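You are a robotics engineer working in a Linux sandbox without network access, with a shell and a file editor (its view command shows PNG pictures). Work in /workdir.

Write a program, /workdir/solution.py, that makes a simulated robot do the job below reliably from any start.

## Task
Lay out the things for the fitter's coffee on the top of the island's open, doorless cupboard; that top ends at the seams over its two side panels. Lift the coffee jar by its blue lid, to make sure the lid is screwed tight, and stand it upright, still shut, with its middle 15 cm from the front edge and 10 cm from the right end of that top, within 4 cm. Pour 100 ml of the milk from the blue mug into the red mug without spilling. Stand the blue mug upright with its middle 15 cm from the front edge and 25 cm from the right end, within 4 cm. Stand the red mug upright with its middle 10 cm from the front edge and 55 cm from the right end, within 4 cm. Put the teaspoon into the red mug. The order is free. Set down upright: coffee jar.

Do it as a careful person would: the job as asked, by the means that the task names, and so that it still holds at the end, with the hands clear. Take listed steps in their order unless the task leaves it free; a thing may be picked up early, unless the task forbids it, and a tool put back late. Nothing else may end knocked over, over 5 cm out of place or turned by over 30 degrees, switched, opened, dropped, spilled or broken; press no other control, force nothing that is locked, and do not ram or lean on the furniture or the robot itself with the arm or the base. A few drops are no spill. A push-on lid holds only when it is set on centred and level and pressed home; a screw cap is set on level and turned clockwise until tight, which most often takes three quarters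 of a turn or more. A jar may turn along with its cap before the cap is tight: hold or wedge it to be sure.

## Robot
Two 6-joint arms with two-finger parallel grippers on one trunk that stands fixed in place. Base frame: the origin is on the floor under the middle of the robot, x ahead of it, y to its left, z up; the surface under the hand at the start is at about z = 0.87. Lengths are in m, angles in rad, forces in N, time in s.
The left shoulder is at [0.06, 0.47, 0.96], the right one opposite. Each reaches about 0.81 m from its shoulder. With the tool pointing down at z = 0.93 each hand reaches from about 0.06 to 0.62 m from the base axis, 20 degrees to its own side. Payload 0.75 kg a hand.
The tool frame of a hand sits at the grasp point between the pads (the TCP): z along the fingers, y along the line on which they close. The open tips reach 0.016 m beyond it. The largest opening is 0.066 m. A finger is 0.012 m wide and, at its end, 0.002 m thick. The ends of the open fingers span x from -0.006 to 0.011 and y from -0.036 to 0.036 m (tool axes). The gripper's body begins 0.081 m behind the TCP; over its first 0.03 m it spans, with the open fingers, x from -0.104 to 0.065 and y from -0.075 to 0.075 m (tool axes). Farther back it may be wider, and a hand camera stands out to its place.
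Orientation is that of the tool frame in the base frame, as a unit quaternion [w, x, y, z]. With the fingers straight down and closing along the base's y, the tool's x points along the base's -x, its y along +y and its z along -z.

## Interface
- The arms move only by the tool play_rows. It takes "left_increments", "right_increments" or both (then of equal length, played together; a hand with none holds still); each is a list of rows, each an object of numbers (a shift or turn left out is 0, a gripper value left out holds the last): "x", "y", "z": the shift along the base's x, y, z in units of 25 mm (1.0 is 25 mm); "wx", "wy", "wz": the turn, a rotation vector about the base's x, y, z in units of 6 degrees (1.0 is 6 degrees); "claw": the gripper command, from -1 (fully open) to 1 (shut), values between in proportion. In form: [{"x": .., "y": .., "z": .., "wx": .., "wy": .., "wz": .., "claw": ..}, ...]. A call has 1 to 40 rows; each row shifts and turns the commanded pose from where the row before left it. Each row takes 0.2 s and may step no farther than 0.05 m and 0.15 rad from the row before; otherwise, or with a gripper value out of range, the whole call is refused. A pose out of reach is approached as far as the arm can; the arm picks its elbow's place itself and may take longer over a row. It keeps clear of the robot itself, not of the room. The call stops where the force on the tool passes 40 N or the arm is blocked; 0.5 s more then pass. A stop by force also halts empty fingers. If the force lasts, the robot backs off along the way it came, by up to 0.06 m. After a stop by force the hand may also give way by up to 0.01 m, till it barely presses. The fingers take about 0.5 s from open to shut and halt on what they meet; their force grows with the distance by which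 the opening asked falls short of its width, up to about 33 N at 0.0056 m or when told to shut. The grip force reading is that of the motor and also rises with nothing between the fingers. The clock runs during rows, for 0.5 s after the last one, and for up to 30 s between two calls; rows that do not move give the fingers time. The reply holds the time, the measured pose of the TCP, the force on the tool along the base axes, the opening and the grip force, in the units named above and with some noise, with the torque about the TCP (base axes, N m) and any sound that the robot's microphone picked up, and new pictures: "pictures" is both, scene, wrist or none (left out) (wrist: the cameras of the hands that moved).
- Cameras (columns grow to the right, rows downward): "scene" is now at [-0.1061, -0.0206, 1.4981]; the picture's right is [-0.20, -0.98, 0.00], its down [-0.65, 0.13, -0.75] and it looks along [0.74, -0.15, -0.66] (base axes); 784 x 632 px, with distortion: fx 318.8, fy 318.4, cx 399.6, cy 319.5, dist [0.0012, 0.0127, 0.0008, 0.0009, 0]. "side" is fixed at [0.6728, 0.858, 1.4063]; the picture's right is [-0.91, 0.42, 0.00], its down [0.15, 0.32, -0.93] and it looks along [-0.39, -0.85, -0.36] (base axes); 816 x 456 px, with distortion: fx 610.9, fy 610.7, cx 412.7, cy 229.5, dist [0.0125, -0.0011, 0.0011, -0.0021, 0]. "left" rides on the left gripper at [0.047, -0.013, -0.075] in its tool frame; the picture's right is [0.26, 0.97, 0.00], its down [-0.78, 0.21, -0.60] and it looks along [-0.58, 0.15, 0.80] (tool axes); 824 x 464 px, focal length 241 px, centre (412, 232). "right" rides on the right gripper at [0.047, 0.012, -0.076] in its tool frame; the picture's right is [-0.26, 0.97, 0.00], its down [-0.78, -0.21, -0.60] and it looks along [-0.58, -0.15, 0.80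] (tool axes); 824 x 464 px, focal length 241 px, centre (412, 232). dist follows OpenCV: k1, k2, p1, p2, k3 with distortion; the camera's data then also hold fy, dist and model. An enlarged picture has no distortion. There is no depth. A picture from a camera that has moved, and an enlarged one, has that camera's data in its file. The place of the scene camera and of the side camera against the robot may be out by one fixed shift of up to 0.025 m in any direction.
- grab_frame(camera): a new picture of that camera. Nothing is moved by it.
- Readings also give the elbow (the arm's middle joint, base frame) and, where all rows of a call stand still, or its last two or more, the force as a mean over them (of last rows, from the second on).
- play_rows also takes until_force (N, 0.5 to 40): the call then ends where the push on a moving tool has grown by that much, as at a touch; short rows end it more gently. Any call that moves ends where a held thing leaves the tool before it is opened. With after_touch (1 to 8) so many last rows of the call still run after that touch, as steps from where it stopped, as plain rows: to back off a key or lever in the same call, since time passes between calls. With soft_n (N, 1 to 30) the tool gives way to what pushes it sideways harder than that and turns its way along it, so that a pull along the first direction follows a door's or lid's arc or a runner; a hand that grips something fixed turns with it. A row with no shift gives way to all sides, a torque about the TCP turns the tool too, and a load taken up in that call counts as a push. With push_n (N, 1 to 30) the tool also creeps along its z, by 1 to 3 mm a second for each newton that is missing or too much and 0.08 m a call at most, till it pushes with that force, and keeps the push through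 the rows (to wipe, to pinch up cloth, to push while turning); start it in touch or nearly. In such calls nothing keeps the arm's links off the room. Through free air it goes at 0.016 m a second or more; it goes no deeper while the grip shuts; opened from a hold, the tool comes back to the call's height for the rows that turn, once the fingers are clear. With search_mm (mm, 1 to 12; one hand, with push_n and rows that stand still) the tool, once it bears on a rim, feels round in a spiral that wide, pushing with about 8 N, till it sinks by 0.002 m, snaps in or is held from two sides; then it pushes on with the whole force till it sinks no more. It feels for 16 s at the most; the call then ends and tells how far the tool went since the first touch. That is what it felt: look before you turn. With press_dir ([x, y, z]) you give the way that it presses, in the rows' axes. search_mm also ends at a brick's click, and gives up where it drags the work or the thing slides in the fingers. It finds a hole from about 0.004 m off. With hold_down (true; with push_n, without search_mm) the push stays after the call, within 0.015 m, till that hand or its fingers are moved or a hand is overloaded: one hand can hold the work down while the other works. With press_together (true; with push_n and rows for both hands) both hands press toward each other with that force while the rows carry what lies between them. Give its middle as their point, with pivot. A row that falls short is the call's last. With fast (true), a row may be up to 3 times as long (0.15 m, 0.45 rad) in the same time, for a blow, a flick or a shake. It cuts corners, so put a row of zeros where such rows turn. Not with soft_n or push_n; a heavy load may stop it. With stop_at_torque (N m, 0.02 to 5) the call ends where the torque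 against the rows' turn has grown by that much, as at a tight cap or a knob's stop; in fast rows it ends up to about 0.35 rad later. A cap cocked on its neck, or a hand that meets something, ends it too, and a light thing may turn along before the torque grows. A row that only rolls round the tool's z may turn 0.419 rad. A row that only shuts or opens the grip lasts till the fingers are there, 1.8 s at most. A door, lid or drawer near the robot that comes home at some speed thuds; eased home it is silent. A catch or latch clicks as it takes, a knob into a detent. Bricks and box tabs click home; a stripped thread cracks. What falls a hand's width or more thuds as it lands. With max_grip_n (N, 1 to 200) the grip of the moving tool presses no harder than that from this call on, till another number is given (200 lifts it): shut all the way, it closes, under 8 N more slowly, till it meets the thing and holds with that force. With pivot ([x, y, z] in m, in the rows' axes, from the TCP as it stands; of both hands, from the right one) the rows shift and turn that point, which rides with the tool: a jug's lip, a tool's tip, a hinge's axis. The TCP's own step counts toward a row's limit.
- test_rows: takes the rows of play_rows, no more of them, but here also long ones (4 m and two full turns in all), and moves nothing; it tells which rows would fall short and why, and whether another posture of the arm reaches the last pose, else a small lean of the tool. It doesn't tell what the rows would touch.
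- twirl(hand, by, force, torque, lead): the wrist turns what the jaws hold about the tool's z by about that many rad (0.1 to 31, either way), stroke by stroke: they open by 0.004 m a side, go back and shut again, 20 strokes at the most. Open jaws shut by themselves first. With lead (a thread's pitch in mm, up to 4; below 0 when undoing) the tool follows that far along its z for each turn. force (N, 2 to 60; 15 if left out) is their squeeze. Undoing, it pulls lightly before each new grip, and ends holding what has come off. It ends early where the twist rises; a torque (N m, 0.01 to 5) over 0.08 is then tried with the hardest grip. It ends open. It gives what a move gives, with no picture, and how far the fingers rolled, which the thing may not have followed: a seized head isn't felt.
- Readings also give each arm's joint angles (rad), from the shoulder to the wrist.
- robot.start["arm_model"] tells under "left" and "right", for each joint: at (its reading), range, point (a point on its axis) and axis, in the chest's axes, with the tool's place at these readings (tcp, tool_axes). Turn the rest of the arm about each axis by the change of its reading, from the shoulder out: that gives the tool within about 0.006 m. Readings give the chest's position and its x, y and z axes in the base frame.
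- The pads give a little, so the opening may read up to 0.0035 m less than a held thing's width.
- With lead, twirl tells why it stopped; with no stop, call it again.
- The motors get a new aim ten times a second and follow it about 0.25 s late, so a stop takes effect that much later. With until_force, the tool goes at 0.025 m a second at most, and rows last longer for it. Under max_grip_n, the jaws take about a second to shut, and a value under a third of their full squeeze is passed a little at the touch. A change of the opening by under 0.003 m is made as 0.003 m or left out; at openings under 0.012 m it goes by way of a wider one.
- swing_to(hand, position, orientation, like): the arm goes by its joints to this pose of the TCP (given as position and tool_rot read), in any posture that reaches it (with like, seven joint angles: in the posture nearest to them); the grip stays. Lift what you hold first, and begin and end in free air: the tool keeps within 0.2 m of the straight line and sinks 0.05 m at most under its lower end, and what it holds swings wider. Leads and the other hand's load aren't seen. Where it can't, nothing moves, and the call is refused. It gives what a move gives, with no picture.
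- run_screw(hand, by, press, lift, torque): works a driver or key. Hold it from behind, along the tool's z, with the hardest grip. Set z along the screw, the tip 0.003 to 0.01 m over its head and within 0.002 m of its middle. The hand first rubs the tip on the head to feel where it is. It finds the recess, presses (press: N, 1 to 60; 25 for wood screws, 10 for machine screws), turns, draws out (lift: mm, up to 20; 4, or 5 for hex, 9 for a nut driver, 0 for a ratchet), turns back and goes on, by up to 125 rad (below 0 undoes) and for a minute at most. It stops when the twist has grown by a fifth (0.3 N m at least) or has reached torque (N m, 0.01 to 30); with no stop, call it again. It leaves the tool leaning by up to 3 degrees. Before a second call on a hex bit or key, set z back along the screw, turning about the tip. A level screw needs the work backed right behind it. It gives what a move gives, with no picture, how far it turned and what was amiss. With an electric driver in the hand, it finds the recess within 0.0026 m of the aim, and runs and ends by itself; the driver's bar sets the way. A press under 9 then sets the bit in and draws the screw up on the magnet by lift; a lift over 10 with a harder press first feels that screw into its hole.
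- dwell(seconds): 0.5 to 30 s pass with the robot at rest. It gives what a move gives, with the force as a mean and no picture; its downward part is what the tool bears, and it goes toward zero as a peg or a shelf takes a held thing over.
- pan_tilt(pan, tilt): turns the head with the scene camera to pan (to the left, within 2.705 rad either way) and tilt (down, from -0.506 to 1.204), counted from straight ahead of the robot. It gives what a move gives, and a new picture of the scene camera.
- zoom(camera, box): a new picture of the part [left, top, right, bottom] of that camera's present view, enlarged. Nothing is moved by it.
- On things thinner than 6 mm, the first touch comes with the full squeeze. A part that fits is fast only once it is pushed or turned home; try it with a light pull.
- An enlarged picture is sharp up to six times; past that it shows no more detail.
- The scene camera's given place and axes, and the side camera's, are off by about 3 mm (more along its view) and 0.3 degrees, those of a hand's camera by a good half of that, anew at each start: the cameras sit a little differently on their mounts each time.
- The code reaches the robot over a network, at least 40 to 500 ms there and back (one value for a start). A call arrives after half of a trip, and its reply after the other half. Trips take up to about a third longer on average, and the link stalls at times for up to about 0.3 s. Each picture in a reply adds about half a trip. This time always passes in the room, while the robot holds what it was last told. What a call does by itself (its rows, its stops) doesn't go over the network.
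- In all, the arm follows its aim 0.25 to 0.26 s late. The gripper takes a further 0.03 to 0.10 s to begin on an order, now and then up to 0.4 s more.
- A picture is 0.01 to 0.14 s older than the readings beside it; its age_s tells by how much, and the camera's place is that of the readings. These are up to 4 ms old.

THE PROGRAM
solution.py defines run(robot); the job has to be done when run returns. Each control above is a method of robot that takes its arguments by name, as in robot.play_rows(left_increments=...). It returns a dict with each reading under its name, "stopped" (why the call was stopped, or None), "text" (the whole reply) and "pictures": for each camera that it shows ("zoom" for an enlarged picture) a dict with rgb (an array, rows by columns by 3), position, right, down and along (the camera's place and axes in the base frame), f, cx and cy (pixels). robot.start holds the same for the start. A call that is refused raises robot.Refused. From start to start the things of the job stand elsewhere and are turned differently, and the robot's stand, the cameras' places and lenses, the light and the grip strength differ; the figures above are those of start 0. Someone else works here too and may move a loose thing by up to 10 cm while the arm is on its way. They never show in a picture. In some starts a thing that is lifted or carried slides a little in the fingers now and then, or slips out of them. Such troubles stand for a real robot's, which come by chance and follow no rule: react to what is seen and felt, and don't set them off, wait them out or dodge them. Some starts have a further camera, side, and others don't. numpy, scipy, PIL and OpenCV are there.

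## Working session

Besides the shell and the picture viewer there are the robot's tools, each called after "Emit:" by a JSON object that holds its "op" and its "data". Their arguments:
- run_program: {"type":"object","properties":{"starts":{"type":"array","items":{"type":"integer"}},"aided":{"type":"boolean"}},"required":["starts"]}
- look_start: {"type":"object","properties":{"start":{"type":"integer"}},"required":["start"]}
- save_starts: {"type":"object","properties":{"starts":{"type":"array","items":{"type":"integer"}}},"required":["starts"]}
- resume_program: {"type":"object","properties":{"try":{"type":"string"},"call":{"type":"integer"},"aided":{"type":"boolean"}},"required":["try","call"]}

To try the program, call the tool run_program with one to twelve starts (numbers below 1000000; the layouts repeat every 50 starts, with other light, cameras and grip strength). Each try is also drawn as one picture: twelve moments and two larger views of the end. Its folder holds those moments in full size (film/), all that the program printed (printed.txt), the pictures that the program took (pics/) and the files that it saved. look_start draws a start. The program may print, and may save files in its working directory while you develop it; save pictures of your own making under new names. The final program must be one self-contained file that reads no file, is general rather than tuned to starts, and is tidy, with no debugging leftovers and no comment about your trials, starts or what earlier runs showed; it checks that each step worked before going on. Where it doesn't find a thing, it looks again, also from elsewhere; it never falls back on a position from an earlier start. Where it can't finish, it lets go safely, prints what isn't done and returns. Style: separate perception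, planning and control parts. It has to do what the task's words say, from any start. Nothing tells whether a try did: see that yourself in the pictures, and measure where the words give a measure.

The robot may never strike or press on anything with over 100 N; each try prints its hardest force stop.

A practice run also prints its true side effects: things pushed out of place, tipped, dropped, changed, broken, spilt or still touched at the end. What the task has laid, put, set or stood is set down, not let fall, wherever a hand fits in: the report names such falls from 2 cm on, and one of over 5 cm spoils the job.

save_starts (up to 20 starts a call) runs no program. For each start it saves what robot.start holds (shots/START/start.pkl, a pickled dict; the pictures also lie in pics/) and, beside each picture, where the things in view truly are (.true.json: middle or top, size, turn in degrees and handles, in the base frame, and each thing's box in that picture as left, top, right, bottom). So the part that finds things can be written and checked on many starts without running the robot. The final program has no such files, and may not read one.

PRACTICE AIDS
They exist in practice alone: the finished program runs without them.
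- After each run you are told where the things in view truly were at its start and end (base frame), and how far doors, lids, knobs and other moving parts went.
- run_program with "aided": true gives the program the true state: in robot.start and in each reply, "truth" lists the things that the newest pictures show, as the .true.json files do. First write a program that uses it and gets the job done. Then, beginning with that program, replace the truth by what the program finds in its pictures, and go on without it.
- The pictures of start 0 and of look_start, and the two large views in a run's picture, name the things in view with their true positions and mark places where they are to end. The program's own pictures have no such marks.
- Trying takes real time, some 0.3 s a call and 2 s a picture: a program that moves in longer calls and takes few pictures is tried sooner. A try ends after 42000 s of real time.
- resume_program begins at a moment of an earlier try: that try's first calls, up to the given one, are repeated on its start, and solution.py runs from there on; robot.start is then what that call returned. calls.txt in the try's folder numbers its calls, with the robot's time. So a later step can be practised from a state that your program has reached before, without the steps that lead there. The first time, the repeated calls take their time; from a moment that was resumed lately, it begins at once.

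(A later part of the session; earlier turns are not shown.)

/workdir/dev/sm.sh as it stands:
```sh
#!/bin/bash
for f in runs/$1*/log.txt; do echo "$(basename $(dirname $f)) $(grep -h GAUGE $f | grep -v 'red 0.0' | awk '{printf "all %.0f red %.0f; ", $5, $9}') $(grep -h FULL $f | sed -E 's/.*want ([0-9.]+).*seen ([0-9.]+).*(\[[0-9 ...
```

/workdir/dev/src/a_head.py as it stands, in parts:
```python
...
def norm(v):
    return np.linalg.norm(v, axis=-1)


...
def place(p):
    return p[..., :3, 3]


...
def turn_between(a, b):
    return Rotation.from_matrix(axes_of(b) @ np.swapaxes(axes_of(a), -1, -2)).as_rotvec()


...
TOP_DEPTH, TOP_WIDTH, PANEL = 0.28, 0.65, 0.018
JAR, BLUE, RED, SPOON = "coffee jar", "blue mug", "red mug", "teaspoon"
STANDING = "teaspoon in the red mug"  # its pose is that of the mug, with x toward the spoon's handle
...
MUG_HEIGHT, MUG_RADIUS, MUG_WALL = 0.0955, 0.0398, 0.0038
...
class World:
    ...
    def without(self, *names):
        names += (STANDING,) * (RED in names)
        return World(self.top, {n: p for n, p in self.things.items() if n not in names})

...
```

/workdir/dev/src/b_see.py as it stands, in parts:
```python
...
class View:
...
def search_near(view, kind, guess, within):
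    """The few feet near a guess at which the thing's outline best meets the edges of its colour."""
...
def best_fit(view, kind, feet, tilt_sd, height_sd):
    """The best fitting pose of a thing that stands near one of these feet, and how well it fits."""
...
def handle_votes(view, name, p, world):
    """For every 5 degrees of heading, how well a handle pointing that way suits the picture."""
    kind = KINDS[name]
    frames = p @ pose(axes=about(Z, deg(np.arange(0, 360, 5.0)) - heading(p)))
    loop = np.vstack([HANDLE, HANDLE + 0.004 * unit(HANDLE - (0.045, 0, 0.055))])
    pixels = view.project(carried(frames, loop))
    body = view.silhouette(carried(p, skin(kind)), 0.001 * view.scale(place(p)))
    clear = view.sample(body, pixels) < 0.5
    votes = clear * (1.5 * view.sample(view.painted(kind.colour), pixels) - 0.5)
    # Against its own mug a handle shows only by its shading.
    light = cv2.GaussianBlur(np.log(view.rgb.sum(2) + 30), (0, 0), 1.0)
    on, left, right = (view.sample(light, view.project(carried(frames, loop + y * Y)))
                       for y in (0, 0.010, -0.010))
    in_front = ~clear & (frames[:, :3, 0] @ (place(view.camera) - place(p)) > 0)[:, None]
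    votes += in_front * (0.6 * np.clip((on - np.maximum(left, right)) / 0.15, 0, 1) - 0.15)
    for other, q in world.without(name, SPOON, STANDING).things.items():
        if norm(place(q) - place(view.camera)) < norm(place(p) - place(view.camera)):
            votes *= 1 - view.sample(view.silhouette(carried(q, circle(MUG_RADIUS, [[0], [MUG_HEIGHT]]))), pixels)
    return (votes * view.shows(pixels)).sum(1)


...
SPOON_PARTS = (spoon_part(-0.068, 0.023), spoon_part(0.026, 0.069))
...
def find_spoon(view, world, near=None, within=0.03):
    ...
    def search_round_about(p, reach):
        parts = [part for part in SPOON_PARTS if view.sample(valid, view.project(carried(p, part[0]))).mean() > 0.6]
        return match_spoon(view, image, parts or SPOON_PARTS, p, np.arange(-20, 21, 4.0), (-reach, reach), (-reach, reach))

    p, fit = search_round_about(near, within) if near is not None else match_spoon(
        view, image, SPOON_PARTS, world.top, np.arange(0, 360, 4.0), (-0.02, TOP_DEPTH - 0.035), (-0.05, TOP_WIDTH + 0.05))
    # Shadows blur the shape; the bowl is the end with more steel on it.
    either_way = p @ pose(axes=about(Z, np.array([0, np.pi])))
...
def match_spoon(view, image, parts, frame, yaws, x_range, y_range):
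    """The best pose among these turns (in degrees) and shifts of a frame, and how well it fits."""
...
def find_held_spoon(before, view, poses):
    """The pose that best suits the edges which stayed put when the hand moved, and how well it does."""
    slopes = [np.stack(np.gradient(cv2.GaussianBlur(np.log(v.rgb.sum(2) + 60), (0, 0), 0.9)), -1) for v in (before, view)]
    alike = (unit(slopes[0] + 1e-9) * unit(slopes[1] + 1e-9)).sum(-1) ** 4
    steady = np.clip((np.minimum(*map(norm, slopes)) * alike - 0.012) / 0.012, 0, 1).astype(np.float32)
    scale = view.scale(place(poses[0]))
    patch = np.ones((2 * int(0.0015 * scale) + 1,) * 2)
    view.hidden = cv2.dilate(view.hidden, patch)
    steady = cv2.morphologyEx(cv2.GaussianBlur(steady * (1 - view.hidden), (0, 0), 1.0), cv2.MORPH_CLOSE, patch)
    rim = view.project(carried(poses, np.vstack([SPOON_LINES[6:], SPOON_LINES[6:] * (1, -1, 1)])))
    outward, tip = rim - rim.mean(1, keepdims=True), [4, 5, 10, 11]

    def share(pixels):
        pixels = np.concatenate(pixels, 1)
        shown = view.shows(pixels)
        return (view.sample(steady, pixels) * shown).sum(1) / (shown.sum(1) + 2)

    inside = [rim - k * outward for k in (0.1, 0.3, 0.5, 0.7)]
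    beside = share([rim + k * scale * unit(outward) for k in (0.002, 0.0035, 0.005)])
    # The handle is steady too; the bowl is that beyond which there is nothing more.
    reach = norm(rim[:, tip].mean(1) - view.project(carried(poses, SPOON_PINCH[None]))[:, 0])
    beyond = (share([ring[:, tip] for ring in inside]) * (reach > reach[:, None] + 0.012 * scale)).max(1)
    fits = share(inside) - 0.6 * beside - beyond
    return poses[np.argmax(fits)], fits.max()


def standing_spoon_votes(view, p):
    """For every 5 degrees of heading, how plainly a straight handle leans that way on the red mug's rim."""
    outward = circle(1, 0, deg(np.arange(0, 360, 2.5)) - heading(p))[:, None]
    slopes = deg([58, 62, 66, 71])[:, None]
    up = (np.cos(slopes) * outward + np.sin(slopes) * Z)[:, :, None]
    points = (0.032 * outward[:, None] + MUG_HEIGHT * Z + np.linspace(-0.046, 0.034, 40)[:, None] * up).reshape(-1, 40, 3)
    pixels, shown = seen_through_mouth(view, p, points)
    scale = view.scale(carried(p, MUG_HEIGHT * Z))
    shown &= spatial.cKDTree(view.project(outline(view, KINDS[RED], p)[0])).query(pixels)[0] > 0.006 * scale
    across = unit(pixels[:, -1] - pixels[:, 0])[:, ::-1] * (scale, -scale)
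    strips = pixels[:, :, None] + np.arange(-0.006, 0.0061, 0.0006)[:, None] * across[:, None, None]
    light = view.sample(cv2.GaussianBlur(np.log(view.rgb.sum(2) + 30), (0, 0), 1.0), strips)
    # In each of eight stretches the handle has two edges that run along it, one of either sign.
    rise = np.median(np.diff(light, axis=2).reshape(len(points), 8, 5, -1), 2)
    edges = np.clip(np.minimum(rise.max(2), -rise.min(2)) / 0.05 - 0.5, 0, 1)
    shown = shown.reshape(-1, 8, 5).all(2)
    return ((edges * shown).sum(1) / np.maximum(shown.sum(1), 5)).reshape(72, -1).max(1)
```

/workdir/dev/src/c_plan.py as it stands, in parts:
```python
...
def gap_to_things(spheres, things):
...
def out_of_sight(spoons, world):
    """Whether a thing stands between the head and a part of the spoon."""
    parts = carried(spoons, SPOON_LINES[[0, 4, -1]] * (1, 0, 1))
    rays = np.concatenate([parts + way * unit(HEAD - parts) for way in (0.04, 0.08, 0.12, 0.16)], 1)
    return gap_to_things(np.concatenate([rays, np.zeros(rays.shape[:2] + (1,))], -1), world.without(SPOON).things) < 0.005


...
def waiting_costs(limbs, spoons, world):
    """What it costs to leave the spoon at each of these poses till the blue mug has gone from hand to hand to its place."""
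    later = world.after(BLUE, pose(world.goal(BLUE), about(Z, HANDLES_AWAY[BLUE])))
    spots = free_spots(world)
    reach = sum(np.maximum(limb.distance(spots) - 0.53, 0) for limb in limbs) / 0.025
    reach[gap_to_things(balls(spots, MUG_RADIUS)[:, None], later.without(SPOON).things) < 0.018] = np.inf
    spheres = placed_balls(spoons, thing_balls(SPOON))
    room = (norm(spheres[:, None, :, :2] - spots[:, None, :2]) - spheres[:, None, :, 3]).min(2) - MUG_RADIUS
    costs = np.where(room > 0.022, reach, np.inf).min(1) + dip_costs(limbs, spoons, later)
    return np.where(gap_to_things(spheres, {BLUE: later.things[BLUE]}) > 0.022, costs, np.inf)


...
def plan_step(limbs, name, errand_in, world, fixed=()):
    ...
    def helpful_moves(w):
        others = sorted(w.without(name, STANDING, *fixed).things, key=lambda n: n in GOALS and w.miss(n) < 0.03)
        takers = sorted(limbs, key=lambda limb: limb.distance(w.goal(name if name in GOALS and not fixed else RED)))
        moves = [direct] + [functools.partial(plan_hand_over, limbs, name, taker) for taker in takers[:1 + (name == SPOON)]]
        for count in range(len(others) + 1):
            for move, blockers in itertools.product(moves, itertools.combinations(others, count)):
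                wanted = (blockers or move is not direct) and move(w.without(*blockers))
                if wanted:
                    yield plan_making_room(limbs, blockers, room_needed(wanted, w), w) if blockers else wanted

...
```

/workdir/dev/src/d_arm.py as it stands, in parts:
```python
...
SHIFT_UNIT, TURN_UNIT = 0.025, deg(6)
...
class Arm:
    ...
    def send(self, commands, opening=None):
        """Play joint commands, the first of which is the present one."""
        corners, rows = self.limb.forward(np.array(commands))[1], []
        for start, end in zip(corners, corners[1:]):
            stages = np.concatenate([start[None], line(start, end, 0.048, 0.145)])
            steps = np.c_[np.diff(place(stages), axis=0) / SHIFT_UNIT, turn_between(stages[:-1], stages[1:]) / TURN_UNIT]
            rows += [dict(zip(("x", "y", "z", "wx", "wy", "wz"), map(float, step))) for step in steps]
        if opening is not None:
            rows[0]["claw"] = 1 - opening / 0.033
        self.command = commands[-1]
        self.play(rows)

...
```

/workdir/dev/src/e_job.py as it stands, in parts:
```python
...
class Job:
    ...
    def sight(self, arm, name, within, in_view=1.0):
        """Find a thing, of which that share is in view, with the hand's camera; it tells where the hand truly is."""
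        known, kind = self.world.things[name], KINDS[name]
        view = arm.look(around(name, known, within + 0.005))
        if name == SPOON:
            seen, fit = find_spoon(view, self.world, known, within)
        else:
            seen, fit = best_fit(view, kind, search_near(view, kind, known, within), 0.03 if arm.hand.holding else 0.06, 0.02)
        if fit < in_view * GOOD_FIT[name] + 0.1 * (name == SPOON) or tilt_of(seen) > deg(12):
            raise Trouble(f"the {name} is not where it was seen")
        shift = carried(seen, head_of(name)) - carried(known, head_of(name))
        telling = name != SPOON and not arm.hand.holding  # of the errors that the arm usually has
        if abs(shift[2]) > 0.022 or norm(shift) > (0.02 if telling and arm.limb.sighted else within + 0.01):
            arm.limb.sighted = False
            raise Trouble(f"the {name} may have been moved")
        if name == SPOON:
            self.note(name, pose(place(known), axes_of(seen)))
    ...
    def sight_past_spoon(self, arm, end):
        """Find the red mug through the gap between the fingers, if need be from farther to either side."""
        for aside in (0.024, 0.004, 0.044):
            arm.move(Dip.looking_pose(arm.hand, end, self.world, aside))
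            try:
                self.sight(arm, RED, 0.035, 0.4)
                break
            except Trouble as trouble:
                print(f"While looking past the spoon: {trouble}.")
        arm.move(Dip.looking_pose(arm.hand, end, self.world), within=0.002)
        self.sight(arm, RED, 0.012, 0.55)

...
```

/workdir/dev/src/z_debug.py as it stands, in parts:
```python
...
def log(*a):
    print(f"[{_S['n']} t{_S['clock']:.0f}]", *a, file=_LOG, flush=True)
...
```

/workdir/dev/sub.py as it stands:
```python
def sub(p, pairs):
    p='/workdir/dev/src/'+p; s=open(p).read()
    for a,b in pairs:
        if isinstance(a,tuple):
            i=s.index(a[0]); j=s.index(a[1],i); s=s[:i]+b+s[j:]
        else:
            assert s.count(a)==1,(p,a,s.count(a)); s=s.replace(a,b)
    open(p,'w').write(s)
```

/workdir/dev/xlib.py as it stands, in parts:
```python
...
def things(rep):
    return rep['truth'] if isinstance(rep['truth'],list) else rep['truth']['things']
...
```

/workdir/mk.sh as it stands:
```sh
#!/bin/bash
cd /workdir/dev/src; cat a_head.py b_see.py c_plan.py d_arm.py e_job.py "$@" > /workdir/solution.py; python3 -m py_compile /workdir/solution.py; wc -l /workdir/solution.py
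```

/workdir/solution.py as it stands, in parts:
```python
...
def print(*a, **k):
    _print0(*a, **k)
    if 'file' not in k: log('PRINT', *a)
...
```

```bash
cd /workdir; dev/sm.sh 035; ./mk.sh; python3 - <<'E'
import ast,re,collections
src=open('/workdir/solution.py').read(); t=ast.parse(src)
words=collections.Counter(re.findall(r'[A-Za-z_]\w*',re.sub(r'#.*|""".*?"""','',src)))
names=set()
for n in ast.walk(t):
    if isinstance(n,(ast.FunctionDef,ast.ClassDef)): names.add(n.name)
    if isinstance(n,ast.Name) and isinstance(n.ctx,ast.Store): names.add(n.id)
    if isinstance(n,ast.Attribute) and isinstance(n.ctx,ast.Store): names.add(n.attr)
    if isinstance(n,ast.alias): names.add(n.asname or n.name)
print('once:',[n for n in names if words[n]<2])
for f in ast.walk(t):
    if isinstance(f,ast.FunctionDef):
        loads={n.id for n in ast.walk(f) if isinstance(n,ast.Name) and isinstance(n.ctx,ast.Load)}
        st={n.id for n in ast.walk(f) if isinstance(n,ast.Name) and isinstance(n.ctx,ast.Store)}|{a.arg for a in f.args.args}
        u=st-loads-{'_','self'}
        if u: print(f.name,u)
for i,l in enumerate(src.split('\n'),1):
    if len(l)>120: print(i,len(l),l.strip()[:70])
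E
```

```text
035_start26 all 157 red 103;  want 73.7 seen 73.5 true [74, 0] HELD 0.46  standing 0.95 1.00  force 0 plans 7
035_start27 all 159 red 100;  want 73.3 seen 73.2 true [73, 0] HELD 0.44  standing 1.00 1.00  force 1 plans 7
035_start28 all 141 red 104;  want 77.5 seen 78.4 true [78, 0] HELD 0.62  standing 1.00 1.00  force 0 plans 7
035_start29 all 155 red 100;  want 74.2 seen 74.2 true [74, 0] HELD 0.48  standing 0.64 1.00  force 0 plans 7
035_start30 all 134 red 100;  want 79.1 seen 79.4 true [78, 0] HELD 0.41  standing 0.58 0.91  force 0 plans 6
035_start31 all 158 red 109;  want 73.5 seen 75.2 true [75, 0] HELD 0.65  standing 1.00 0.95  force 0 plans 7
2172 /workdir/solution.py
once: ['run']
handle_votes {'other'}
suits {'world'}
finish {'world'}
suits {'world'}
658 123 return match_spoon(view, image, parts or SPOON_PARTS, p, np.arange(-20
661 123 view, image, SPOON_PARTS, world.top, np.arange(0, 360, 4.0), (-0.02, T
726 122 slopes = [np.stack(np.gradient(cv2.GaussianBlur(np.log(v.rgb.sum(2) + 
755 122 points = (0.032 * outward[:, None] + MUG_HEIGHT * Z + np.linspace(-0.0
1328 122 return gap_to_things(np.concatenate([rays, np.zeros(rays.shape[:2] + (
1343 124 """What it costs to leave the spoon at each of these poses till the bl
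1382 124 moves = [direct] + [functools.partial(plan_hand_over, limbs, name, tak
1479 121 steps = np.c_[np.diff(place(stages), axis=0) / SHIFT_UNIT, turn_betwee
1746 126 seen, fit = best_fit(view, kind, search_near(view, kind, known, within
```

```bash
cd /workdir; python3 - <<'E'
exec(open('/workdir/dev/sub.py').read())
sub('b_see.py',[
('''    for other, q in world.without(name, SPOON, STANDING).things.items():
        if norm(place(q)''','''    for q in world.without(name, SPOON, STANDING).things.values():
        if norm(place(q)'''),
('''        return match_spoon(view, image, parts or SPOON_PARTS, p, np.arange(-20, 21, 4.0), (-reach, reach), (-reach, reach))

    p, fit = search_round_about(near, within) if near is not None else match_spoon(
        view, image, SPOON_PARTS, world.top, np.arange(0, 360, 4.0), (-0.02, TOP_DEPTH - 0.035), (-0.05, TOP_WIDTH + 0.05))
''','''        span = (-reach, reach)
        return match_spoon(view, image, parts or SPOON_PARTS, p, np.arange(-20, 21, 4.0), span, span)

    if near is None:
        p, fit = match_spoon(view, image, SPOON_PARTS, world.top, np.arange(0, 360, 4.0),
                             (-0.02, TOP_DEPTH - 0.035), (-0.05, TOP_WIDTH + 0.05))
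    else:
        p, fit = search_round_about(near, within)
'''),
('''    slopes = [np.stack(np.gradient(cv2.GaussianBlur(np.log(v.rgb.sum(2) + 60), (0, 0), 0.9)), -1) for v in (before, view)]
''','''    slopes = [np.stack(np.gradient(cv2.GaussianBlur(np.log(v.rgb.sum(2) + 60), (0, 0), 0.9)), -1)
              for v in (before, view)]
'''),
('''    points = (0.032 * outward[:, None] + MUG_HEIGHT * Z + np.linspace(-0.046, 0.034, 40)[:, None] * up).reshape(-1, 40, 3)
''','''    on_rim = 0.032 * outward[:, None] + MUG_HEIGHT * Z
    points = (on_rim + np.linspace(-0.046, 0.034, 40)[:, None] * up).reshape(-1, 40, 3)
''')])
sub('c_plan.py',[
('''    return gap_to_things(np.concatenate([rays, np.zeros(rays.shape[:2] + (1,))], -1), world.without(SPOON).things) < 0.005
''','''    return gap_to_things(np.pad(rays, ((0, 0), (0, 0), (0, 1))), world.without(SPOON).things) < 0.005
'''),
('''    """What it costs to leave the spoon at each of these poses till the blue mug has gone from hand to hand to its place."""''',
 '''    """What it costs to leave the spoon at each of these poses while the blue mug is passed on to its place."""'''),
('''        moves = [direct] + [functools.partial(plan_hand_over, limbs, name, taker) for taker in takers[:1 + (name == SPOON)]]
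''','''        moves = [direct] + [functools.partial(plan_hand_over, limbs, name, taker)
                            for taker in (takers if name == SPOON else takers[:1])]
''')])
sub('d_arm.py',[
('''            steps = np.c_[np.diff(place(stages), axis=0) / SHIFT_UNIT, turn_between(stages[:-1], stages[1:]) / TURN_UNIT]
''','''            steps = np.c_[np.diff(place(stages), axis=0) / SHIFT_UNIT,
                          turn_between(stages[:-1], stages[1:]) / TURN_UNIT]
''')])
sub('e_job.py',[
('''            seen, fit = best_fit(view, kind, search_near(view, kind, known, within), 0.03 if arm.hand.holding else 0.06, 0.02)
''','''            feet = search_near(view, kind, known, within)
            seen, fit = best_fit(view, kind, feet, 0.03 if arm.hand.holding else 0.06, 0.02)
'''),
('''    except Trouble as trouble:
        print(f"Giving up''','''    except (Trouble, robot.Refused, ValueError) as trouble:
        print(f"Giving up''')])
E
./mk.sh z_debug.py; grep -v "lid in tool" runs/035_start31/log.txt | awk '/Pour/{f=1} f' | head -14 | cut -c1-160; grep -h -B4 FULL runs/031_start62/log.txt | cut -c1-160
```

```text
2299 /workdir/solution.py
[119 t188] PLAN left blue mug Pour lean 0 az 125 end 70.0
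[122 t196]  sight blue 0.98 off [-15.3 -19.8   0.9] slant [ 2.5 -4.1  0. ] head -25
[124 t199]  sight blue 0.97 off [-15.4 -20.    1.4] slant [ 2.4 -4.1  0. ] head -25
[126 t203]  shut w 4.9 shift [-0.4 -0.3 -1.7]
[128 t205]  hold 0.80 w 4.9 moved [ 0.3 -0.9 -0.3] [ 0.4  0.  -0. ]
[128 t205]   path z [ 39  82  92 103 113 123 132 142 153 165 179 175 130] tilt [ 0  0  4  8 12 16 20 24 28 32 36 39 39]
[130 t213]  hold 0.76 w 4.9 moved [-0.   0.1  0.1] [ 0.1  0.  -0. ]
[132 t213]  locate True 0.62 off [ -8.4 -19.8 -13.6] slant [ 2.5 -4.2  0. ] tilt 39.0
[134 t216]  locate True 0.62 off [ -8.7 -18.6 -14.5] slant [ 2.3 -4.2  0.1] tilt 38.8
[134 t216]   path z [116 116 118 121 126 130 134 134 134] tilt [41 46 52 58 63 69 73 73 73]
[136 t222]  FULL want 73.5 read 73.9 seen 75.2 q 0.66 d [ 6.3 -0.8  9.2] [75, 0]
[136 t222]   path z [129 118 117 119] tilt [68 53 38 34]
[137 t226]   path z [120  91  79  49] tilt [34 20  5  1]
[139 t229]  hold 0.80 w 4.6 moved [-0.3 -0.4  0.5] [-0.3  1.4  0. ]
[112 t179]  hold 0.77 w 3.8 moved [ 0.1 -0.  -0.2] [-0.1 -0.1  0. ]
[114 t179]  locate True 0.60 off [ -8.7 -20.8  -7.4] slant [ 1.7 -5.6  0.2] tilt 39.2
[116 t182]  locate True 0.60 off [ -8.9 -19.9  -8.7] slant [ 1.7 -5.6  0.1] tilt 39.5
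[116 t182]   path z [115 115 117 120 124 129 132 132 132] tilt [40 46 52 57 63 69 73 73 73]
[118 t188]  FULL want 73.2 read 73.9 seen 75.8 q 0.64 d [ 8.9 -3.  11.5] [75, 0]
```

Emit:
{"op": "run_program", "data": {"starts": [101,102,105,106,107,108,109,113,120,122,125,129], "aided": true}}

```text
start 101: the program ran to its end; ended at 389 s after 234 calls; force stops 0; side effects: none; picture: runs/036_start101/film.png
truly, at the start (base frame, m): coffee jar middle [0.451, -0.236, 0.951], turned 97.0 degrees; island open cupboard top top [0.35, -0.075, 0.87], turned -90.0 degrees; mug middle [0.387, 0.186, 0.917], turned 111.0 degrees; mug middle [0.391, 0.026, 0.917], turned -169.0 degrees; teaspoon middle [0.273, -0.077, 0.877], turned 177.0 degrees; lid middle [0.451, -0.236, 1.023], turned 97.0 degrees; tool battery middle [0.486, 0.448, 0.908], turned -86.0 degrees; battery two release catch middle [0.492, 0.391, 0.908], turned to -0.0 degrees (shut 0.0, open 12.0); last cleat screw middle [0.52, 0.64, 0.926], slid to 0.0 (shut 0.0, open 0.018); cordless drill middle [0.602, 0.469, 0.903], turned -86.0 degrees; cordless drill trigger middle [0.614, 0.441, 0.902], slid to -0.0 (shut 0.0, open 0.009)
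truly, at the end (base frame, m): coffee jar middle [0.357, -0.302, 0.951], turned 99.0 degrees; island open cupboard top top [0.35, -0.075, 0.87], turned -90.0 degrees; mug middle [0.357, -0.159, 0.917], turned -58.0 degrees; mug middle [0.312, 0.158, 0.917], turned 72.0 degrees; teaspoon middle [0.324, 0.144, 0.938], turned -158.0 degrees; lid middle [0.357, -0.302, 1.023], turned 99.0 degrees; tool battery middle [0.486, 0.448, 0.908], turned -86.0 degrees; battery two release catch middle [0.492, 0.391, 0.908], turned to -0.0 degrees (shut 0.0, open 12.0); last cleat screw middle [0.52, 0.64, 0.926], slid to 0.0 (shut 0.0, open 0.018); long spirit level middle [0.549, -0.511, 0.898], turned 92.0 degrees; cordless drill middle [0.602, 0.469, 0.903], turned -86.0 degrees; cordless drill trigger middle [0.614, 0.441, 0.902], slid to -0.0 (shut 0.0, open 0.009)
truly, parts that move: battery two release catch turns from 0 (shut) to 12 (open) degrees: -0 at the start, -0 to -0 on the way, -0 at the end; last cleat screw slides from 0 (shut) to 18 (open) mm: 0 at the start, 0 to 0 on the way, 0 at the end; cordless drill trigger slides from 0 (shut) to 9 (open) mm: -0 at the start, -0 to -0 on the way, -0 at the end; cordless drill chuck turns from 0 (shut) to 360 (open) degrees: -0 at the start, -0 to -0 on the way, -0 at the end; middle cleat screw slides from 0 (shut) to 18 (open) mm: 0 at the start, 0 to 0 on the way, 0 at the end
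While standing the red mug in its place: the red mug is not where it was seen.
The coffee things are laid out.

start 102: the program ran to its end; ended at 455 s after 260 calls; force stops 0; side effects: none; picture: runs/036_start102/film.png
truly, at the start (base frame, m): coffee jar middle [0.484, -0.261, 0.951], turned -163.0 degrees; island open cupboard top top [0.4, -0.075, 0.87], turned -90.0 degrees; mug middle [0.402, 0.14, 0.917], turned 180.0 degrees; mug middle [0.392, -0.024, 0.917], turned -84.0 degrees; teaspoon middle [0.339, -0.12, 0.877], turned 175.0 degrees; tool battery middle [0.536, 0.448, 0.908], turned -86.0 degrees; battery two release catch middle [0.542, 0.391, 0.908], turned to -0.0 degrees (shut 0.0, open 12.0); cordless drill middle [0.652, 0.469, 0.903], turned -86.0 degrees; cordless drill trigger middle [0.664, 0.441, 0.902], slid to -0.0 (shut 0.0, open 0.009)
truly, at the end (base frame, m): coffee jar middle [0.403, -0.3, 0.951], turned -159.0 degrees; island open cupboard top top [0.4, -0.075, 0.87], turned -90.0 degrees; mug middle [0.408, -0.164, 0.917], turned -75.0 degrees; mug middle [0.346, 0.153, 0.917], turned 169.0 degrees; teaspoon middle [0.383, 0.155, 0.94], turned 175.0 degrees; lid middle [0.403, -0.3, 1.023], turned -159.0 degrees; tool battery middle [0.536, 0.448, 0.908], turned -86.0 degrees; battery two release catch middle [0.542, 0.391, 0.908], turned to -0.0 degrees (shut 0.0, open 12.0); last cleat screw middle [0.57, 0.64, 0.926], slid to 0.0 (shut 0.0, open 0.018); long spirit level middle [0.599, -0.511, 0.898], turned 92.0 degrees
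truly, parts that move: battery two release catch turns from 0 (shut) to 12 (open) degrees: -0 at the start, -0 to -0 on the way, -0 at the end; cordless drill trigger slides from 0 (shut) to 9 (open) mm: -0 at the start, -0 to -0 on the way, -0 at the end; last cleat screw slides from 0 (shut) to 18 (open) mm: 0 at the start, 0 to 0 on the way, 0 at the end; cordless drill chuck turns from 0 (shut) to 360 (open) degrees: -0 at the start, -0 to -0 on the way, -0 at the end
While pouring the milk: the blue mug has slid in the fingers and has to be taken anew.
The coffee things are laid out.

start 105: the program ran to its end; ended at 400 s after 226 calls; force stops 0; side effects: none; picture: runs/036_start105/film.png
truly, at the start (base frame, m): coffee jar middle [0.476, -0.213, 0.951], turned -24.0 degrees; island open cupboard top top [0.4, -0.075, 0.87], turned -90.0 degrees; mug middle [0.363, 0.17, 0.917], turned 112.0 degrees; mug middle [0.353, -0.011, 0.917], turned -17.0 degrees; teaspoon middle [0.303, -0.168, 0.877], turned -49.0 degrees; lid middle [0.476, -0.213, 1.023], turned -24.0 degrees; tool battery middle [0.536, 0.448, 0.908], turned -86.0 degrees; battery two release catch middle [0.542, 0.391, 0.908], turned to -0.0 degrees (shut 0.0, open 12.0); last cleat screw middle [0.57, 0.64, 0.926], slid to 0.0 (shut 0.0, open 0.018)
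truly, at the end (base frame, m): coffee jar middle [0.403, -0.3, 0.951], turned -18.0 degrees; island open cupboard top top [0.4, -0.075, 0.87], turned -90.0 degrees; mug middle [0.402, -0.163, 0.917], turned -118.0 degrees; mug middle [0.356, 0.156, 0.917], turned 105.0 degrees; teaspoon middle [0.38, 0.129, 0.94], turned 140.0 degrees; lid middle [0.403, -0.3, 1.023], turned -18.0 degrees; tool battery middle [0.536, 0.448, 0.908], turned -86.0 degrees; battery two release catch middle [0.542, 0.391, 0.908], turned to -0.0 degrees (shut 0.0, open 12.0); last cleat screw middle [0.57, 0.64, 0.926], slid to 0.0 (shut 0.0, open 0.018); long spirit level middle [0.599, -0.511, 0.898], turned 92.0 degrees
truly, parts that move: battery two release catch turns from 0 (shut) to 12 (open) degrees: -0 at the start, -0 to -0 on the way, -0 at the end; last cleat screw slides from 0 (shut) to 18 (open) mm: 0 at the start, 0 to 0 on the way, 0 at the end; cordless drill trigger slides from 0 (shut) to 9 (open) mm: -0 at the start, -0 to -0 on the way, -0 at the end; cordless drill chuck turns from 0 (shut) to 360 (open) degrees: -0 at the start, -0 to -0 on the way, -0 at the end; middle cleat screw slides from 0 (shut) to 18 (open) mm: 0 at the start, 0 to 0 on the way, 0 at the end
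The coffee things are laid out.

start 106: the program ran to its end; ended at 366 s after 228 calls; force stops 0; side effects: none; picture: runs/036_start106/film.png
truly, at the start (base frame, m): coffee jar middle [0.396, -0.246, 0.951], turned -166.0 degrees; island open cupboard top top [0.35, -0.125, 0.87], turned -90.0 degrees; mug middle [0.36, 0.079, 0.917], turned -1.0 degrees; mug middle [0.352, -0.03, 0.917], turned 180.0 degrees; teaspoon middle [0.291, -0.138, 0.877], turned 151.0 degrees; lid middle [0.396, -0.246, 1.023], turned -166.0 degrees; tool battery middle [0.486, 0.398, 0.908], turned -86.0 degrees; battery two release catch middle [0.492, 0.341, 0.908], turned to -0.0 degrees (shut 0.0, open 12.0); cordless drill middle [0.602, 0.418, 0.903], turned -86.0 degrees; cordless drill trigger middle [0.614, 0.391, 0.902], slid to -0.0 (shut 0.0, open 0.009); cleat panel middle [0.56, 0.71, 0.889], turned -90.0 degrees
truly, at the end (base frame, m): coffee jar middle [0.356, -0.352, 0.951], turned 179.0 degrees; island open cupboard top top [0.35, -0.125, 0.87], turned -90.0 degrees; mug middle [0.361, -0.205, 0.917], turned -39.0 degrees; mug middle [0.3, 0.096, 0.917], turned 180.0 degrees; teaspoon middle [0.303, 0.08, 0.94], turned 76.0 degrees; lid middle [0.356, -0.352, 1.023], turned 179.0 degrees; tool battery middle [0.486, 0.398, 0.908], turned -86.0 degrees; last cleat screw middle [0.52, 0.59, 0.926], slid to 0.0 (shut 0.0, open 0.018); battery two release catch middle [0.492, 0.341, 0.908], turned to -0.0 degrees (shut 0.0, open 12.0); long spirit level middle [0.549, -0.562, 0.898], turned 92.0 degrees; cordless drill middle [0.602, 0.418, 0.903], turned -86.0 degrees; cleat panel middle [0.56, 0.71, 0.889], turned -90.0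 degrees; cordless drill trigger middle [0.614, 0.391, 0.902], slid to -0.0 (shut 0.0, open 0.009)
truly, parts that move: battery two release catch turns from 0 (shut) to 12 (open) degrees: -0 at the start, -0 to -0 on the way, -0 at the end; cordless drill trigger slides from 0 (shut) to 9 (open) mm: -0 at the start, -0 to -0 on the way, -0 at the end; cordless drill chuck turns from 0 (shut) to 360 (open) degrees: -0 at the start, -0 to -0 on the way, -0 at the end; last cleat screw slides from 0 (shut) to 18 (open) mm: 0 at the start, 0 to 0 on the way, 0 at the end
The coffee things are laid out.

start 107: the program ran to its end; ended at 346 s after 210 calls; force stops 0; side effects: none; picture: runs/036_start107/film.png
truly, at the start (base frame, m): coffee jar middle [0.537, -0.135, 0.951], turned 133.0 degrees; island open cupboard top top [0.45, -0.075, 0.87], turned -90.0 degrees; mug middle [0.507, 0.162, 0.917], turned 106.0 degrees; mug middle [0.51, 0.012, 0.917], turned 129.0 degrees; teaspoon middle [0.377, -0.134, 0.877], turned 92.0 degrees; lid middle [0.537, -0.135, 1.023], turned 132.0 degrees
truly, at the end (base frame, m): coffee jar middle [0.451, -0.296, 0.951], turned 118.0 degrees; island open cupboard top top [0.45, -0.075, 0.87], turned -90.0 degrees; mug middle [0.459, -0.158, 0.917], turned -57.0 degrees; mug middle [0.396, 0.159, 0.917], turned 117.0 degrees; teaspoon middle [0.423, 0.137, 0.939], turned 169.0 degrees; lid middle [0.451, -0.296, 1.023], turned 118.0 degrees; tool battery middle [0.586, 0.448, 0.908], turned -86.0 degrees; battery two release catch middle [0.592, 0.391, 0.908], turned to -0.0 degrees (shut 0.0, open 12.0); last cleat screw middle [0.62, 0.64, 0.926], slid to 0.0 (shut 0.0, open 0.018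)
truly, parts that move: battery two release catch turns from 0 (shut) to 12 (open) degrees: -0 at the start, -0 to -0 on the way, -0 at the end; cordless drill trigger slides from 0 (shut) to 9 (open) mm: -0 at the start, -0 to -0 on the way, -0 at the end; cordless drill chuck turns from 0 (shut) to 360 (open) degrees: -0 at the start, -0 to -0 on the way, -0 at the end; last cleat screw slides from 0 (shut) to 18 (open) mm: 0 at the start, 0 to 0 on the way, 0 at the end
The coffee things are laid out.

start 108: the program ran to its end; ended at 498 s after 285 calls; force stops 0; side effects: none; picture: runs/036_start108/film.png
truly, at the start (base frame, m): coffee jar middle [0.485, -0.068, 0.951], turned -24.0 degrees; island open cupboard top top [0.4, -0.025, 0.87], turned -90.0 degrees; mug middle [0.428, 0.191, 0.917], turned 76.0 degrees; mug middle [0.472, 0.049, 0.917], turned 7.0 degrees; teaspoon middle [0.322, -0.048, 0.877], turned 123.0 degrees; lid middle [0.485, -0.068, 1.023], turned -24.0 degrees
truly, at the end (base frame, m): coffee jar middle [0.407, -0.249, 0.951], turned -39.0 degrees; island open cupboard top top [0.4, -0.025, 0.87], turned -90.0 degrees; mug middle [0.404, -0.111, 0.917], turned -80.0 degrees; mug middle [0.357, 0.208, 0.917], turned 100.0 degrees; teaspoon middle [0.363, 0.172, 0.939], turned 117.0 degrees; lid middle [0.407, -0.249, 1.023], turned -39.0 degrees; tool battery middle [0.536, 0.498, 0.908], turned -86.0 degrees; battery two release catch middle [0.542, 0.441, 0.908], turned to -0.0 degrees (shut 0.0, open 12.0); long spirit level middle [0.599, -0.462, 0.898], turned 92.0 degrees
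truly, parts that move: battery two release catch turns from 0 (shut) to 12 (open) degrees: -0 at the start, -0 to -0 on the way, -0 at the end; last cleat screw slides from 0 (shut) to 18 (open) mm: 0 at the start, 0 to 0 on the way, 0 at the end; cordless drill chuck turns from 0 (shut) to 360 (open) degrees: -0 at the start, -0 to -0 on the way, -0 at the end; cordless drill trigger slides from 0 (shut) to 9 (open) mm: -0 at the start, -0 to -0 on the way, -0 at the end
The coffee things are laid out.

start 109: the program ran to its end; ended at 342 s after 191 calls; force stops 0; side effects: none; picture: runs/036_start109/film.png
truly, at the start (base frame, m): coffee jar middle [0.382, -0.239, 0.951], turned -119.0 degrees; island open cupboard top top [0.35, -0.125, 0.87], turned -90.0 degrees; mug middle [0.409, 0.108, 0.917], turned -166.0 degrees; mug middle [0.37, -0.03, 0.917], turned 45.0 degrees; teaspoon middle [0.251, -0.139, 0.877], turned -99.0 degrees; lid middle [0.382, -0.239, 1.023], turned -119.0 degrees; tool battery middle [0.486, 0.398, 0.908], turned -86.0 degrees; battery two release catch middle [0.492, 0.341, 0.908], turned to -0.0 degrees (shut 0.0, open 12.0); last cleat screw middle [0.52, 0.59, 0.926], slid to 0.0 (shut 0.0, open 0.018); cordless drill middle [0.602, 0.418, 0.903], turned -86.0 degrees; cordless drill trigger middle [0.614, 0.391, 0.902], slid to -0.0 (shut 0.0, open 0.009)
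truly, at the end (base frame, m): coffee jar middle [0.352, -0.35, 0.951], turned -134.0 degrees; island open cupboard top top [0.35, -0.125, 0.87], turned -90.0 degrees; mug middle [0.357, -0.212, 0.917], turned -88.0 degrees; mug middle [0.308, 0.106, 0.917], turned 60.0 degrees; teaspoon middle [0.301, 0.11, 0.939], turned -95.0 degrees; lid middle [0.352, -0.35, 1.023], turned -134.0 degrees; tool battery middle [0.486, 0.398, 0.908], turned -86.0 degrees; last cleat screw middle [0.52, 0.59, 0.926], slid to 0.0 (shut 0.0, open 0.018); battery two release catch middle [0.492, 0.341, 0.908], turned to -0.0 degrees (shut 0.0, open 12.0); long spirit level middle [0.549, -0.562, 0.898], turned 92.0 degrees; middle cleat screw middle [0.52, 0.71, 0.926], slid to 0.0 (shut 0.0, open 0.018); cordless drill middle [0.602, 0.418, 0.903], turned -86.0 degrees; cordless drill trigger middle [0.614, 0.391, 0.902], slid to -0.0 (shut 0.0, open 0.009); cleat panel middle [0.56, 0.71, 0.889], turned -90.0 degrees
truly, parts that move: battery two release catch turns from 0 (shut) to 12 (open) degrees: -0 at the start, -0 to -0 on the way, -0 at the end; last cleat screw slides from 0 (shut) to 18 (open) mm: 0 at the start, 0 to 0 on the way, 0 at the end; cordless drill trigger slides from 0 (shut) to 9 (open) mm: -0 at the start, -0 to -0 on the way, -0 at the end; middle cleat screw slides from 0 (shut) to 18 (open) mm: 0 at the start, 0 to 0 on the way, 0 at the end; cordless drill chuck turns from 0 (shut) to 360 (open) degrees: -0 at the start, -0 to -0 on the way, -0 at the end
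While putting the spoon into the red mug: the fingers missed the teaspoon or have it askew.
The coffee things are laid out.

start 113: the program ran to its end; ended at 886 s after 479 calls; force stops 0; side effects: tea mug2 tipped; spilled 104 ml or g; something was spilt; picture: runs/036_start113/film.png
truly, at the start (base frame, m): coffee jar middle [0.407, -0.164, 0.951], turned -162.0 degrees; island open cupboard top top [0.35, -0.125, 0.87], turned -90.0 degrees; mug middle [0.301, 0.155, 0.917], turned 170.0 degrees; mug middle [0.33, 0.024, 0.917], turned 111.0 degrees; teaspoon middle [0.266, -0.232, 0.877], turned 135.0 degrees; lid middle [0.407, -0.164, 1.023], turned -162.0 degrees; tool battery middle [0.486, 0.398, 0.908], turned -86.0 degrees; last cleat screw middle [0.52, 0.59, 0.926], slid to 0.0 (shut 0.0, open 0.018); battery two release catch middle [0.492, 0.341, 0.908], turned to -0.0 degrees (shut 0.0, open 12.0); middle cleat screw middle [0.52, 0.71, 0.926], slid to 0.0 (shut 0.0, open 0.018); cordless drill middle [0.602, 0.419, 0.903], turned -86.0 degrees; cordless drill trigger middle [0.614, 0.391, 0.902], slid to -0.0 (shut 0.0, open 0.009); cleat panel middle [0.56, 0.71, 0.889], turned -90.0 degrees
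truly, at the end (base frame, m): coffee jar middle [0.355, -0.355, 0.951], turned -177.0 degrees; island open cupboard top top [0.35, -0.125, 0.87], turned -90.0 degrees; mug middle [0.365, -0.217, 0.917], turned -49.0 degrees; mug middle [0.377, -0.066, 0.9], turned -75.0 degrees; teaspoon middle [0.317, -0.065, 0.879], turned 20.0 degrees; lid middle [0.355, -0.355, 1.023], turned -177.0 degrees; tool battery middle [0.486, 0.398, 0.908], turned -86.0 degrees; battery two release catch middle [0.492, 0.341, 0.908], turned to -0.0 degrees (shut 0.0, open 12.0); long spirit level middle [0.549, -0.561, 0.898], turned 92.0 degrees; middle cleat screw middle [0.52, 0.71, 0.926], slid to 0.0 (shut 0.0, open 0.018); cordless drill middle [0.602, 0.419, 0.903], turned -86.0 degrees; cleat panel middle [0.56, 0.71, 0.889], turned -90.0 degrees; cordless drill trigger middle [0.614, 0.391, 0.902], slid to -0.0 (shut 0.0, open 0.009)
truly, parts that move: last cleat screw slides from 0 (shut) to 18 (open) mm: 0 at the start, 0 to 0 on the way, 0 at the end; battery two release catch turns from 0 (shut) to 12 (open) degrees: -0 at the start, -0 to -0 on the way, -0 at the end; middle cleat screw slides from 0 (shut) to 18 (open) mm: 0 at the start, 0 to 0 on the way, 0 at the end; cordless drill trigger slides from 0 (shut) to 9 (open) mm: -0 at the start, -0 to -0 on the way, -0 at the end; cordless drill chuck turns from 0 (shut) to 360 (open) degrees: -0 at the start, -0 to -0 on the way, -0 at the end
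While laying the spoon ready: the teaspoon slipped out of the fingers.
While putting the spoon into the red mug: the fingers missed the teaspoon or have it askew.
While putting the spoon into the red mug: the spoon has rolled over in the fingers.
While putting the spoon into the red mug: a thing can't be found.
While putting the spoon into the red mug: a thing can't be found.
While standing the red mug in its place: a thing can't be found.
While standing the red mug in its place: a thing can't be found.
While standing the red mug in its place: a thing can't be found.
While putting the spoon into the red mug: a thing can't be found.
While putting the spoon into the red mug: a thing can't be found.
While putting the spoon into the red mug: a thing can't be found.
While standing the red mug in its place: a thing can't be found.
While standing the red mug in its place: a thing can't be found.
While standing the red mug in its place: a thing can't be found.
While putting the spoon into the red mug: a thing can't be found.
While putting the spoon into the red mug: a thing can't be found.
While putting the spoon into the red mug: a thing can't be found.
Not done: standing the red mug in its place; putting the spoon into the red mug.

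start 120: the program ran to its end; ended at 424 s after 227 calls; force stops 0; side effects: none; picture: runs/036_start120/film.png
truly, at the start (base frame, m): coffee jar middle [0.482, -0.144, 0.951], turned -95.0 degrees; island open cupboard top top [0.4, -0.025, 0.87], turned -90.0 degrees; mug middle [0.345, 0.222, 0.917], turned -99.0 degrees; mug middle [0.375, 0.067, 0.917], turned -80.0 degrees; teaspoon middle [0.441, -0.034, 0.877], turned 0.0 degrees; lid middle [0.482, -0.144, 1.023], turned -95.0 degrees; long spirit level middle [0.599, -0.461, 0.898], turned 92.0 degrees
truly, at the end (base frame, m): coffee jar middle [0.406, -0.256, 0.951], turned -95.0 degrees; island open cupboard top top [0.4, -0.025, 0.87], turned -90.0 degrees; mug middle [0.41, -0.112, 0.917], turned -48.0 degrees; mug middle [0.343, 0.201, 0.917], turned 138.0 degrees; teaspoon middle [0.348, 0.169, 0.941], turned 84.0 degrees; lid middle [0.406, -0.256, 1.023], turned -95.0 degrees; tool battery middle [0.536, 0.498, 0.908], turned -86.0 degrees; battery two release catch middle [0.542, 0.441, 0.908], turned to -0.0 degrees (shut 0.0, open 12.0); last cleat screw middle [0.57, 0.69, 0.926], slid to 0.0 (shut 0.0, open 0.018); long spirit level middle [0.599, -0.461, 0.898], turned 92.0 degrees
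truly, parts that move: battery two release catch turns from 0 (shut) to 12 (open) degrees: -0 at the start, -0 to -0 on the way, -0 at the end; last cleat screw slides from 0 (shut) to 18 (open) mm: 0 at the start, 0 to 0 on the way, 0 at the end; cordless drill trigger slides from 0 (shut) to 9 (open) mm: -0 at the start, -0 to -0 on the way, -0 at the end; cordless drill chuck turns from 0 (shut) to 360 (open) degrees: -0 at the start, -0 to -0 on the way, -0 at the end
The coffee things are laid out.

start 122: the program ran to its end; ended at 515 s after 326 calls; force stops 0; side effects: none; picture: runs/036_start122/film.png
truly, at the start (base frame, m): coffee jar middle [0.489, -0.136, 0.951], turned -34.0 degrees; island open cupboard top top [0.45, -0.075, 0.87], turned -90.0 degrees; mug middle [0.539, 0.143, 0.917], turned 180.0 degrees; mug middle [0.494, 0.025, 0.917], turned 148.0 degrees; teaspoon middle [0.373, -0.165, 0.877], turned -100.0 degrees; lid middle [0.489, -0.136, 1.023], turned -34.0 degrees; tool battery middle [0.586, 0.448, 0.908], turned -86.0 degrees; battery two release catch middle [0.592, 0.391, 0.908], turned to -0.0 degrees (shut 0.0, open 12.0); last cleat screw middle [0.62, 0.64, 0.926], slid to 0.0 (shut 0.0, open 0.018)
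truly, at the end (base frame, m): coffee jar middle [0.456, -0.299, 0.951], turned -48.0 degrees; island open cupboard top top [0.45, -0.075, 0.87], turned -90.0 degrees; mug middle [0.461, -0.16, 0.917], turned -42.0 degrees; mug middle [0.395, 0.15, 0.917], turned 147.0 degrees; teaspoon middle [0.405, 0.124, 0.938], turned 84.0 degrees; lid middle [0.456, -0.299, 1.023], turned -48.0 degrees; tool battery middle [0.586, 0.448, 0.908], turned -86.0 degrees; battery two release catch middle [0.592, 0.391, 0.908], turned to -0.0 degrees (shut 0.0, open 12.0); last cleat screw middle [0.62, 0.64, 0.926], slid to 0.0 (shut 0.0, open 0.018)
truly, parts that move: battery two release catch turns from 0 (shut) to 12 (open) degrees: -0 at the start, -0 to -0 on the way, -0 at the end; last cleat screw slides from 0 (shut) to 18 (open) mm: 0 at the start, 0 to 0 on the way, 0 at the end; cordless drill chuck turns from 0 (shut) to 360 (open) degrees: -0 at the start, -0 to -0 on the way, -0 at the end; cordless drill trigger slides from 0 (shut) to 9 (open) mm: -0 at the start, -0 to -0 on the way, -0 at the end; cordless drill direction switch slides from 0 (shut) to 14 (open) mm: 0 at the start, 0 to 0 on the way, 0 at the end
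While lifting the jar and standing it in its place: the coffee jar has slid in the fingers and has to be taken anew.
While laying the spoon ready: the fingers missed the teaspoon or have it askew.
While pouring the milk: the blue mug's handle is not where it was seen.
While putting the spoon into the red mug: the red mug is not where it was seen.
The coffee things are laid out.

start 125: the program ran to its end; ended at 1626 s after 823 calls; force stops 0; side effects: tea mug1 tipped; tea mug2 tipped; spilled 132 ml or g; tea mug1 was dropped, not set down; something was spilt; picture: runs/036_start125/film.png
truly, at the start (base frame, m): coffee jar middle [0.489, -0.126, 0.951], turned 56.0 degrees; island open cupboard top top [0.4, -0.025, 0.87], turned -90.0 degrees; mug middle [0.363, 0.21, 0.917], turned 113.0 degrees; mug middle [0.389, 0.057, 0.917], turned 160.0 degrees; teaspoon middle [0.318, -0.1, 0.877], turned 65.0 degrees; lid middle [0.489, -0.126, 1.023], turned 56.0 degrees
truly, at the end (base frame, m): coffee jar middle [0.406, -0.252, 0.951], turned 62.0 degrees; island open cupboard top top [0.4, -0.025, 0.87], turned -90.0 degrees; mug middle [0.341, -0.035, 0.9], turned -162.0 degrees; mug middle [0.281, 0.184, 0.9], turned 96.0 degrees; teaspoon middle [0.337, -0.142, 0.877], turned -65.0 degrees; lid middle [0.406, -0.252, 1.023], turned 62.0 degrees; tool battery middle [0.536, 0.498, 0.908], turned -86.0 degrees; battery two release catch middle [0.542, 0.441, 0.908], turned to -0.0 degrees (shut 0.0, open 12.0); long spirit level middle [0.599, -0.462, 0.898], turned 92.0 degrees; last cleat screw middle [0.57, 0.69, 0.926], slid to 0.0 (shut 0.0, open 0.018)
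truly, parts that move: battery two release catch turns from 0 (shut) to 12 (open) degrees: -0 at the start, -0 to -0 on the way, -0 at the end; last cleat screw slides from 0 (shut) to 18 (open) mm: 0 at the start, 0 to 0 on the way, 0 at the end; cordless drill chuck turns from 0 (shut) to 360 (open) degrees: -0 at the start, -0 to -0 on the way, -0 at the end; cordless drill trigger slides from 0 (shut) to 9 (open) mm: -0 at the start, -0 to -0 on the way, -0 at the end
ce: a thing can't be found.
While standing the blue mug in its place: a thing can't be found.
While standing the blue mug in its place: a thing can't be found.
While standing the red mug in its place: a thing can't be found.
While standing the red mug in its place: a thing can't be found.
While standing the red mug in its place: a thing can't be found.
While pouring the milk: a thing can't be found.
While pouring the milk: a thing can't be found.
While pouring the milk: a thing can't be found.
While standing the blue mug in its place: a thing can't be found.
While standing the blue mug in its place: a thing can't be found.
While standing the blue mug in its place: a thing can't be found.
While putting the spoon into the red mug: a thing can't be found.
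While putting the spoon into the red mug: a thing can't be found.
While putting the spoon into the red mug: a thing can't be found.
While standing the red mug in its place: a thing can't be found.
While standing the red mug in its place: a thing can't be found.
While standing the red mug in its place: a thing can't be found.
While pouring the milk: a thing can't be found.
While pouring the milk: a thing can't be found.
While pouring the milk: a thing can't be found.
While standing the blue mug in its place: a thing can't be found.
While standing the blue mug in its place: a thing can't be found.
While standing the blue mug in its place: a thing can't be found.
While putting the spoon into the red mug: a thing can't be found.
While putting the spoon into the red mug: a thing can't be found.
While putting the spoon into the red mug: a thing can't be found.
While standing the red mug in its place: a thing can't be found.
While standing the red mug in its place: a thing can't be found.
While standing the red mug in its place: a thing can't be found.
While pouring the milk: a thing can't be found.
While pouring the milk: a thing can't be found.
While pouring the milk: a thing can't be found.
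While standing the blue mug in its place: a thing can't be found.
While standing the blue mug in its place: a thing can't be found.
While standing the blue mug in its place: a thing can't be found.
While putting the spoon into the red mug: a thing can't be found.
While putting the spoon into the red mug: a thing can't be found.
While putting the spoon into the red mug: a thing can't be found.
Not done: standing the red mug in its place; pouring the milk; standing the blue mug in its place; putting the spoon into the red mug.

start 129: the program ran to its end; ended at 631 s after 331 calls; force stops 0; side effects: none; picture: runs/036_start129/film.png
truly, at the start (base frame, m): coffee jar middle [0.546, -0.251, 0.951], turned 36.0 degrees; island open cupboard top top [0.45, -0.075, 0.87], turned -90.0 degrees; mug middle [0.461, 0.196, 0.917], turned 9.0 degrees; mug middle [0.382, -0.016, 0.917], turned 147.0 degrees; teaspoon middle [0.38, -0.164, 0.877], turned 118.0 degrees; lid middle [0.546, -0.251, 1.023], turned 36.0 degrees; tool battery middle [0.586, 0.448, 0.908], turned -86.0 degrees; battery two release catch middle [0.592, 0.391, 0.908], turned to -0.0 degrees (shut 0.0, open 12.0); last cleat screw middle [0.62, 0.64, 0.926], slid to 0.0 (shut 0.0, open 0.018)
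truly, at the end (base frame, m): coffee jar middle [0.454, -0.3, 0.951], turned 33.0 degrees; island open cupboard top top [0.45, -0.075, 0.87], turned -90.0 degrees; mug middle [0.458, -0.164, 0.917], turned -88.0 degrees; mug middle [0.401, 0.156, 0.917], turned 116.0 degrees; teaspoon middle [0.406, 0.124, 0.938], turned 84.0 degrees; lid middle [0.454, -0.3, 1.023], turned 33.0 degrees; tool battery middle [0.586, 0.448, 0.908], turned -86.0 degrees; battery two release catch middle [0.592, 0.391, 0.908], turned to -0.0 degrees (shut 0.0, open 12.0); last cleat screw middle [0.62, 0.64, 0.926], slid to 0.0 (shut 0.0, open 0.018)
truly, parts that move: battery two release catch turns from 0 (shut) to 12 (open) degrees: -0 at the start, -0 to -0 on the way, -0 at the end; last cleat screw slides from 0 (shut) to 18 (open) mm: 0 at the start, 0 to 0 on the way, 0 at the end; cordless drill trigger slides from 0 (shut) to 9 (open) mm: -0 at the start, -0 to -0 on the way, -0 at the end; cordless drill chuck turns from 0 (shut) to 360 (open) degrees: -0 at the start, -0 to -0 on the way, -0 at the end
While lifting the jar and standing it in its place: the coffee jar has slid in the fingers and has to be taken anew.
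While standing the red mug in its place: the red mug is not where it was seen.
While putting the spoon into the red mug: the spoon has swung in the fingers and has to be taken anew.
While putting the spoon into the red mug: the spoon can't be seen in the red mug.
The coffee things are laid out.
```

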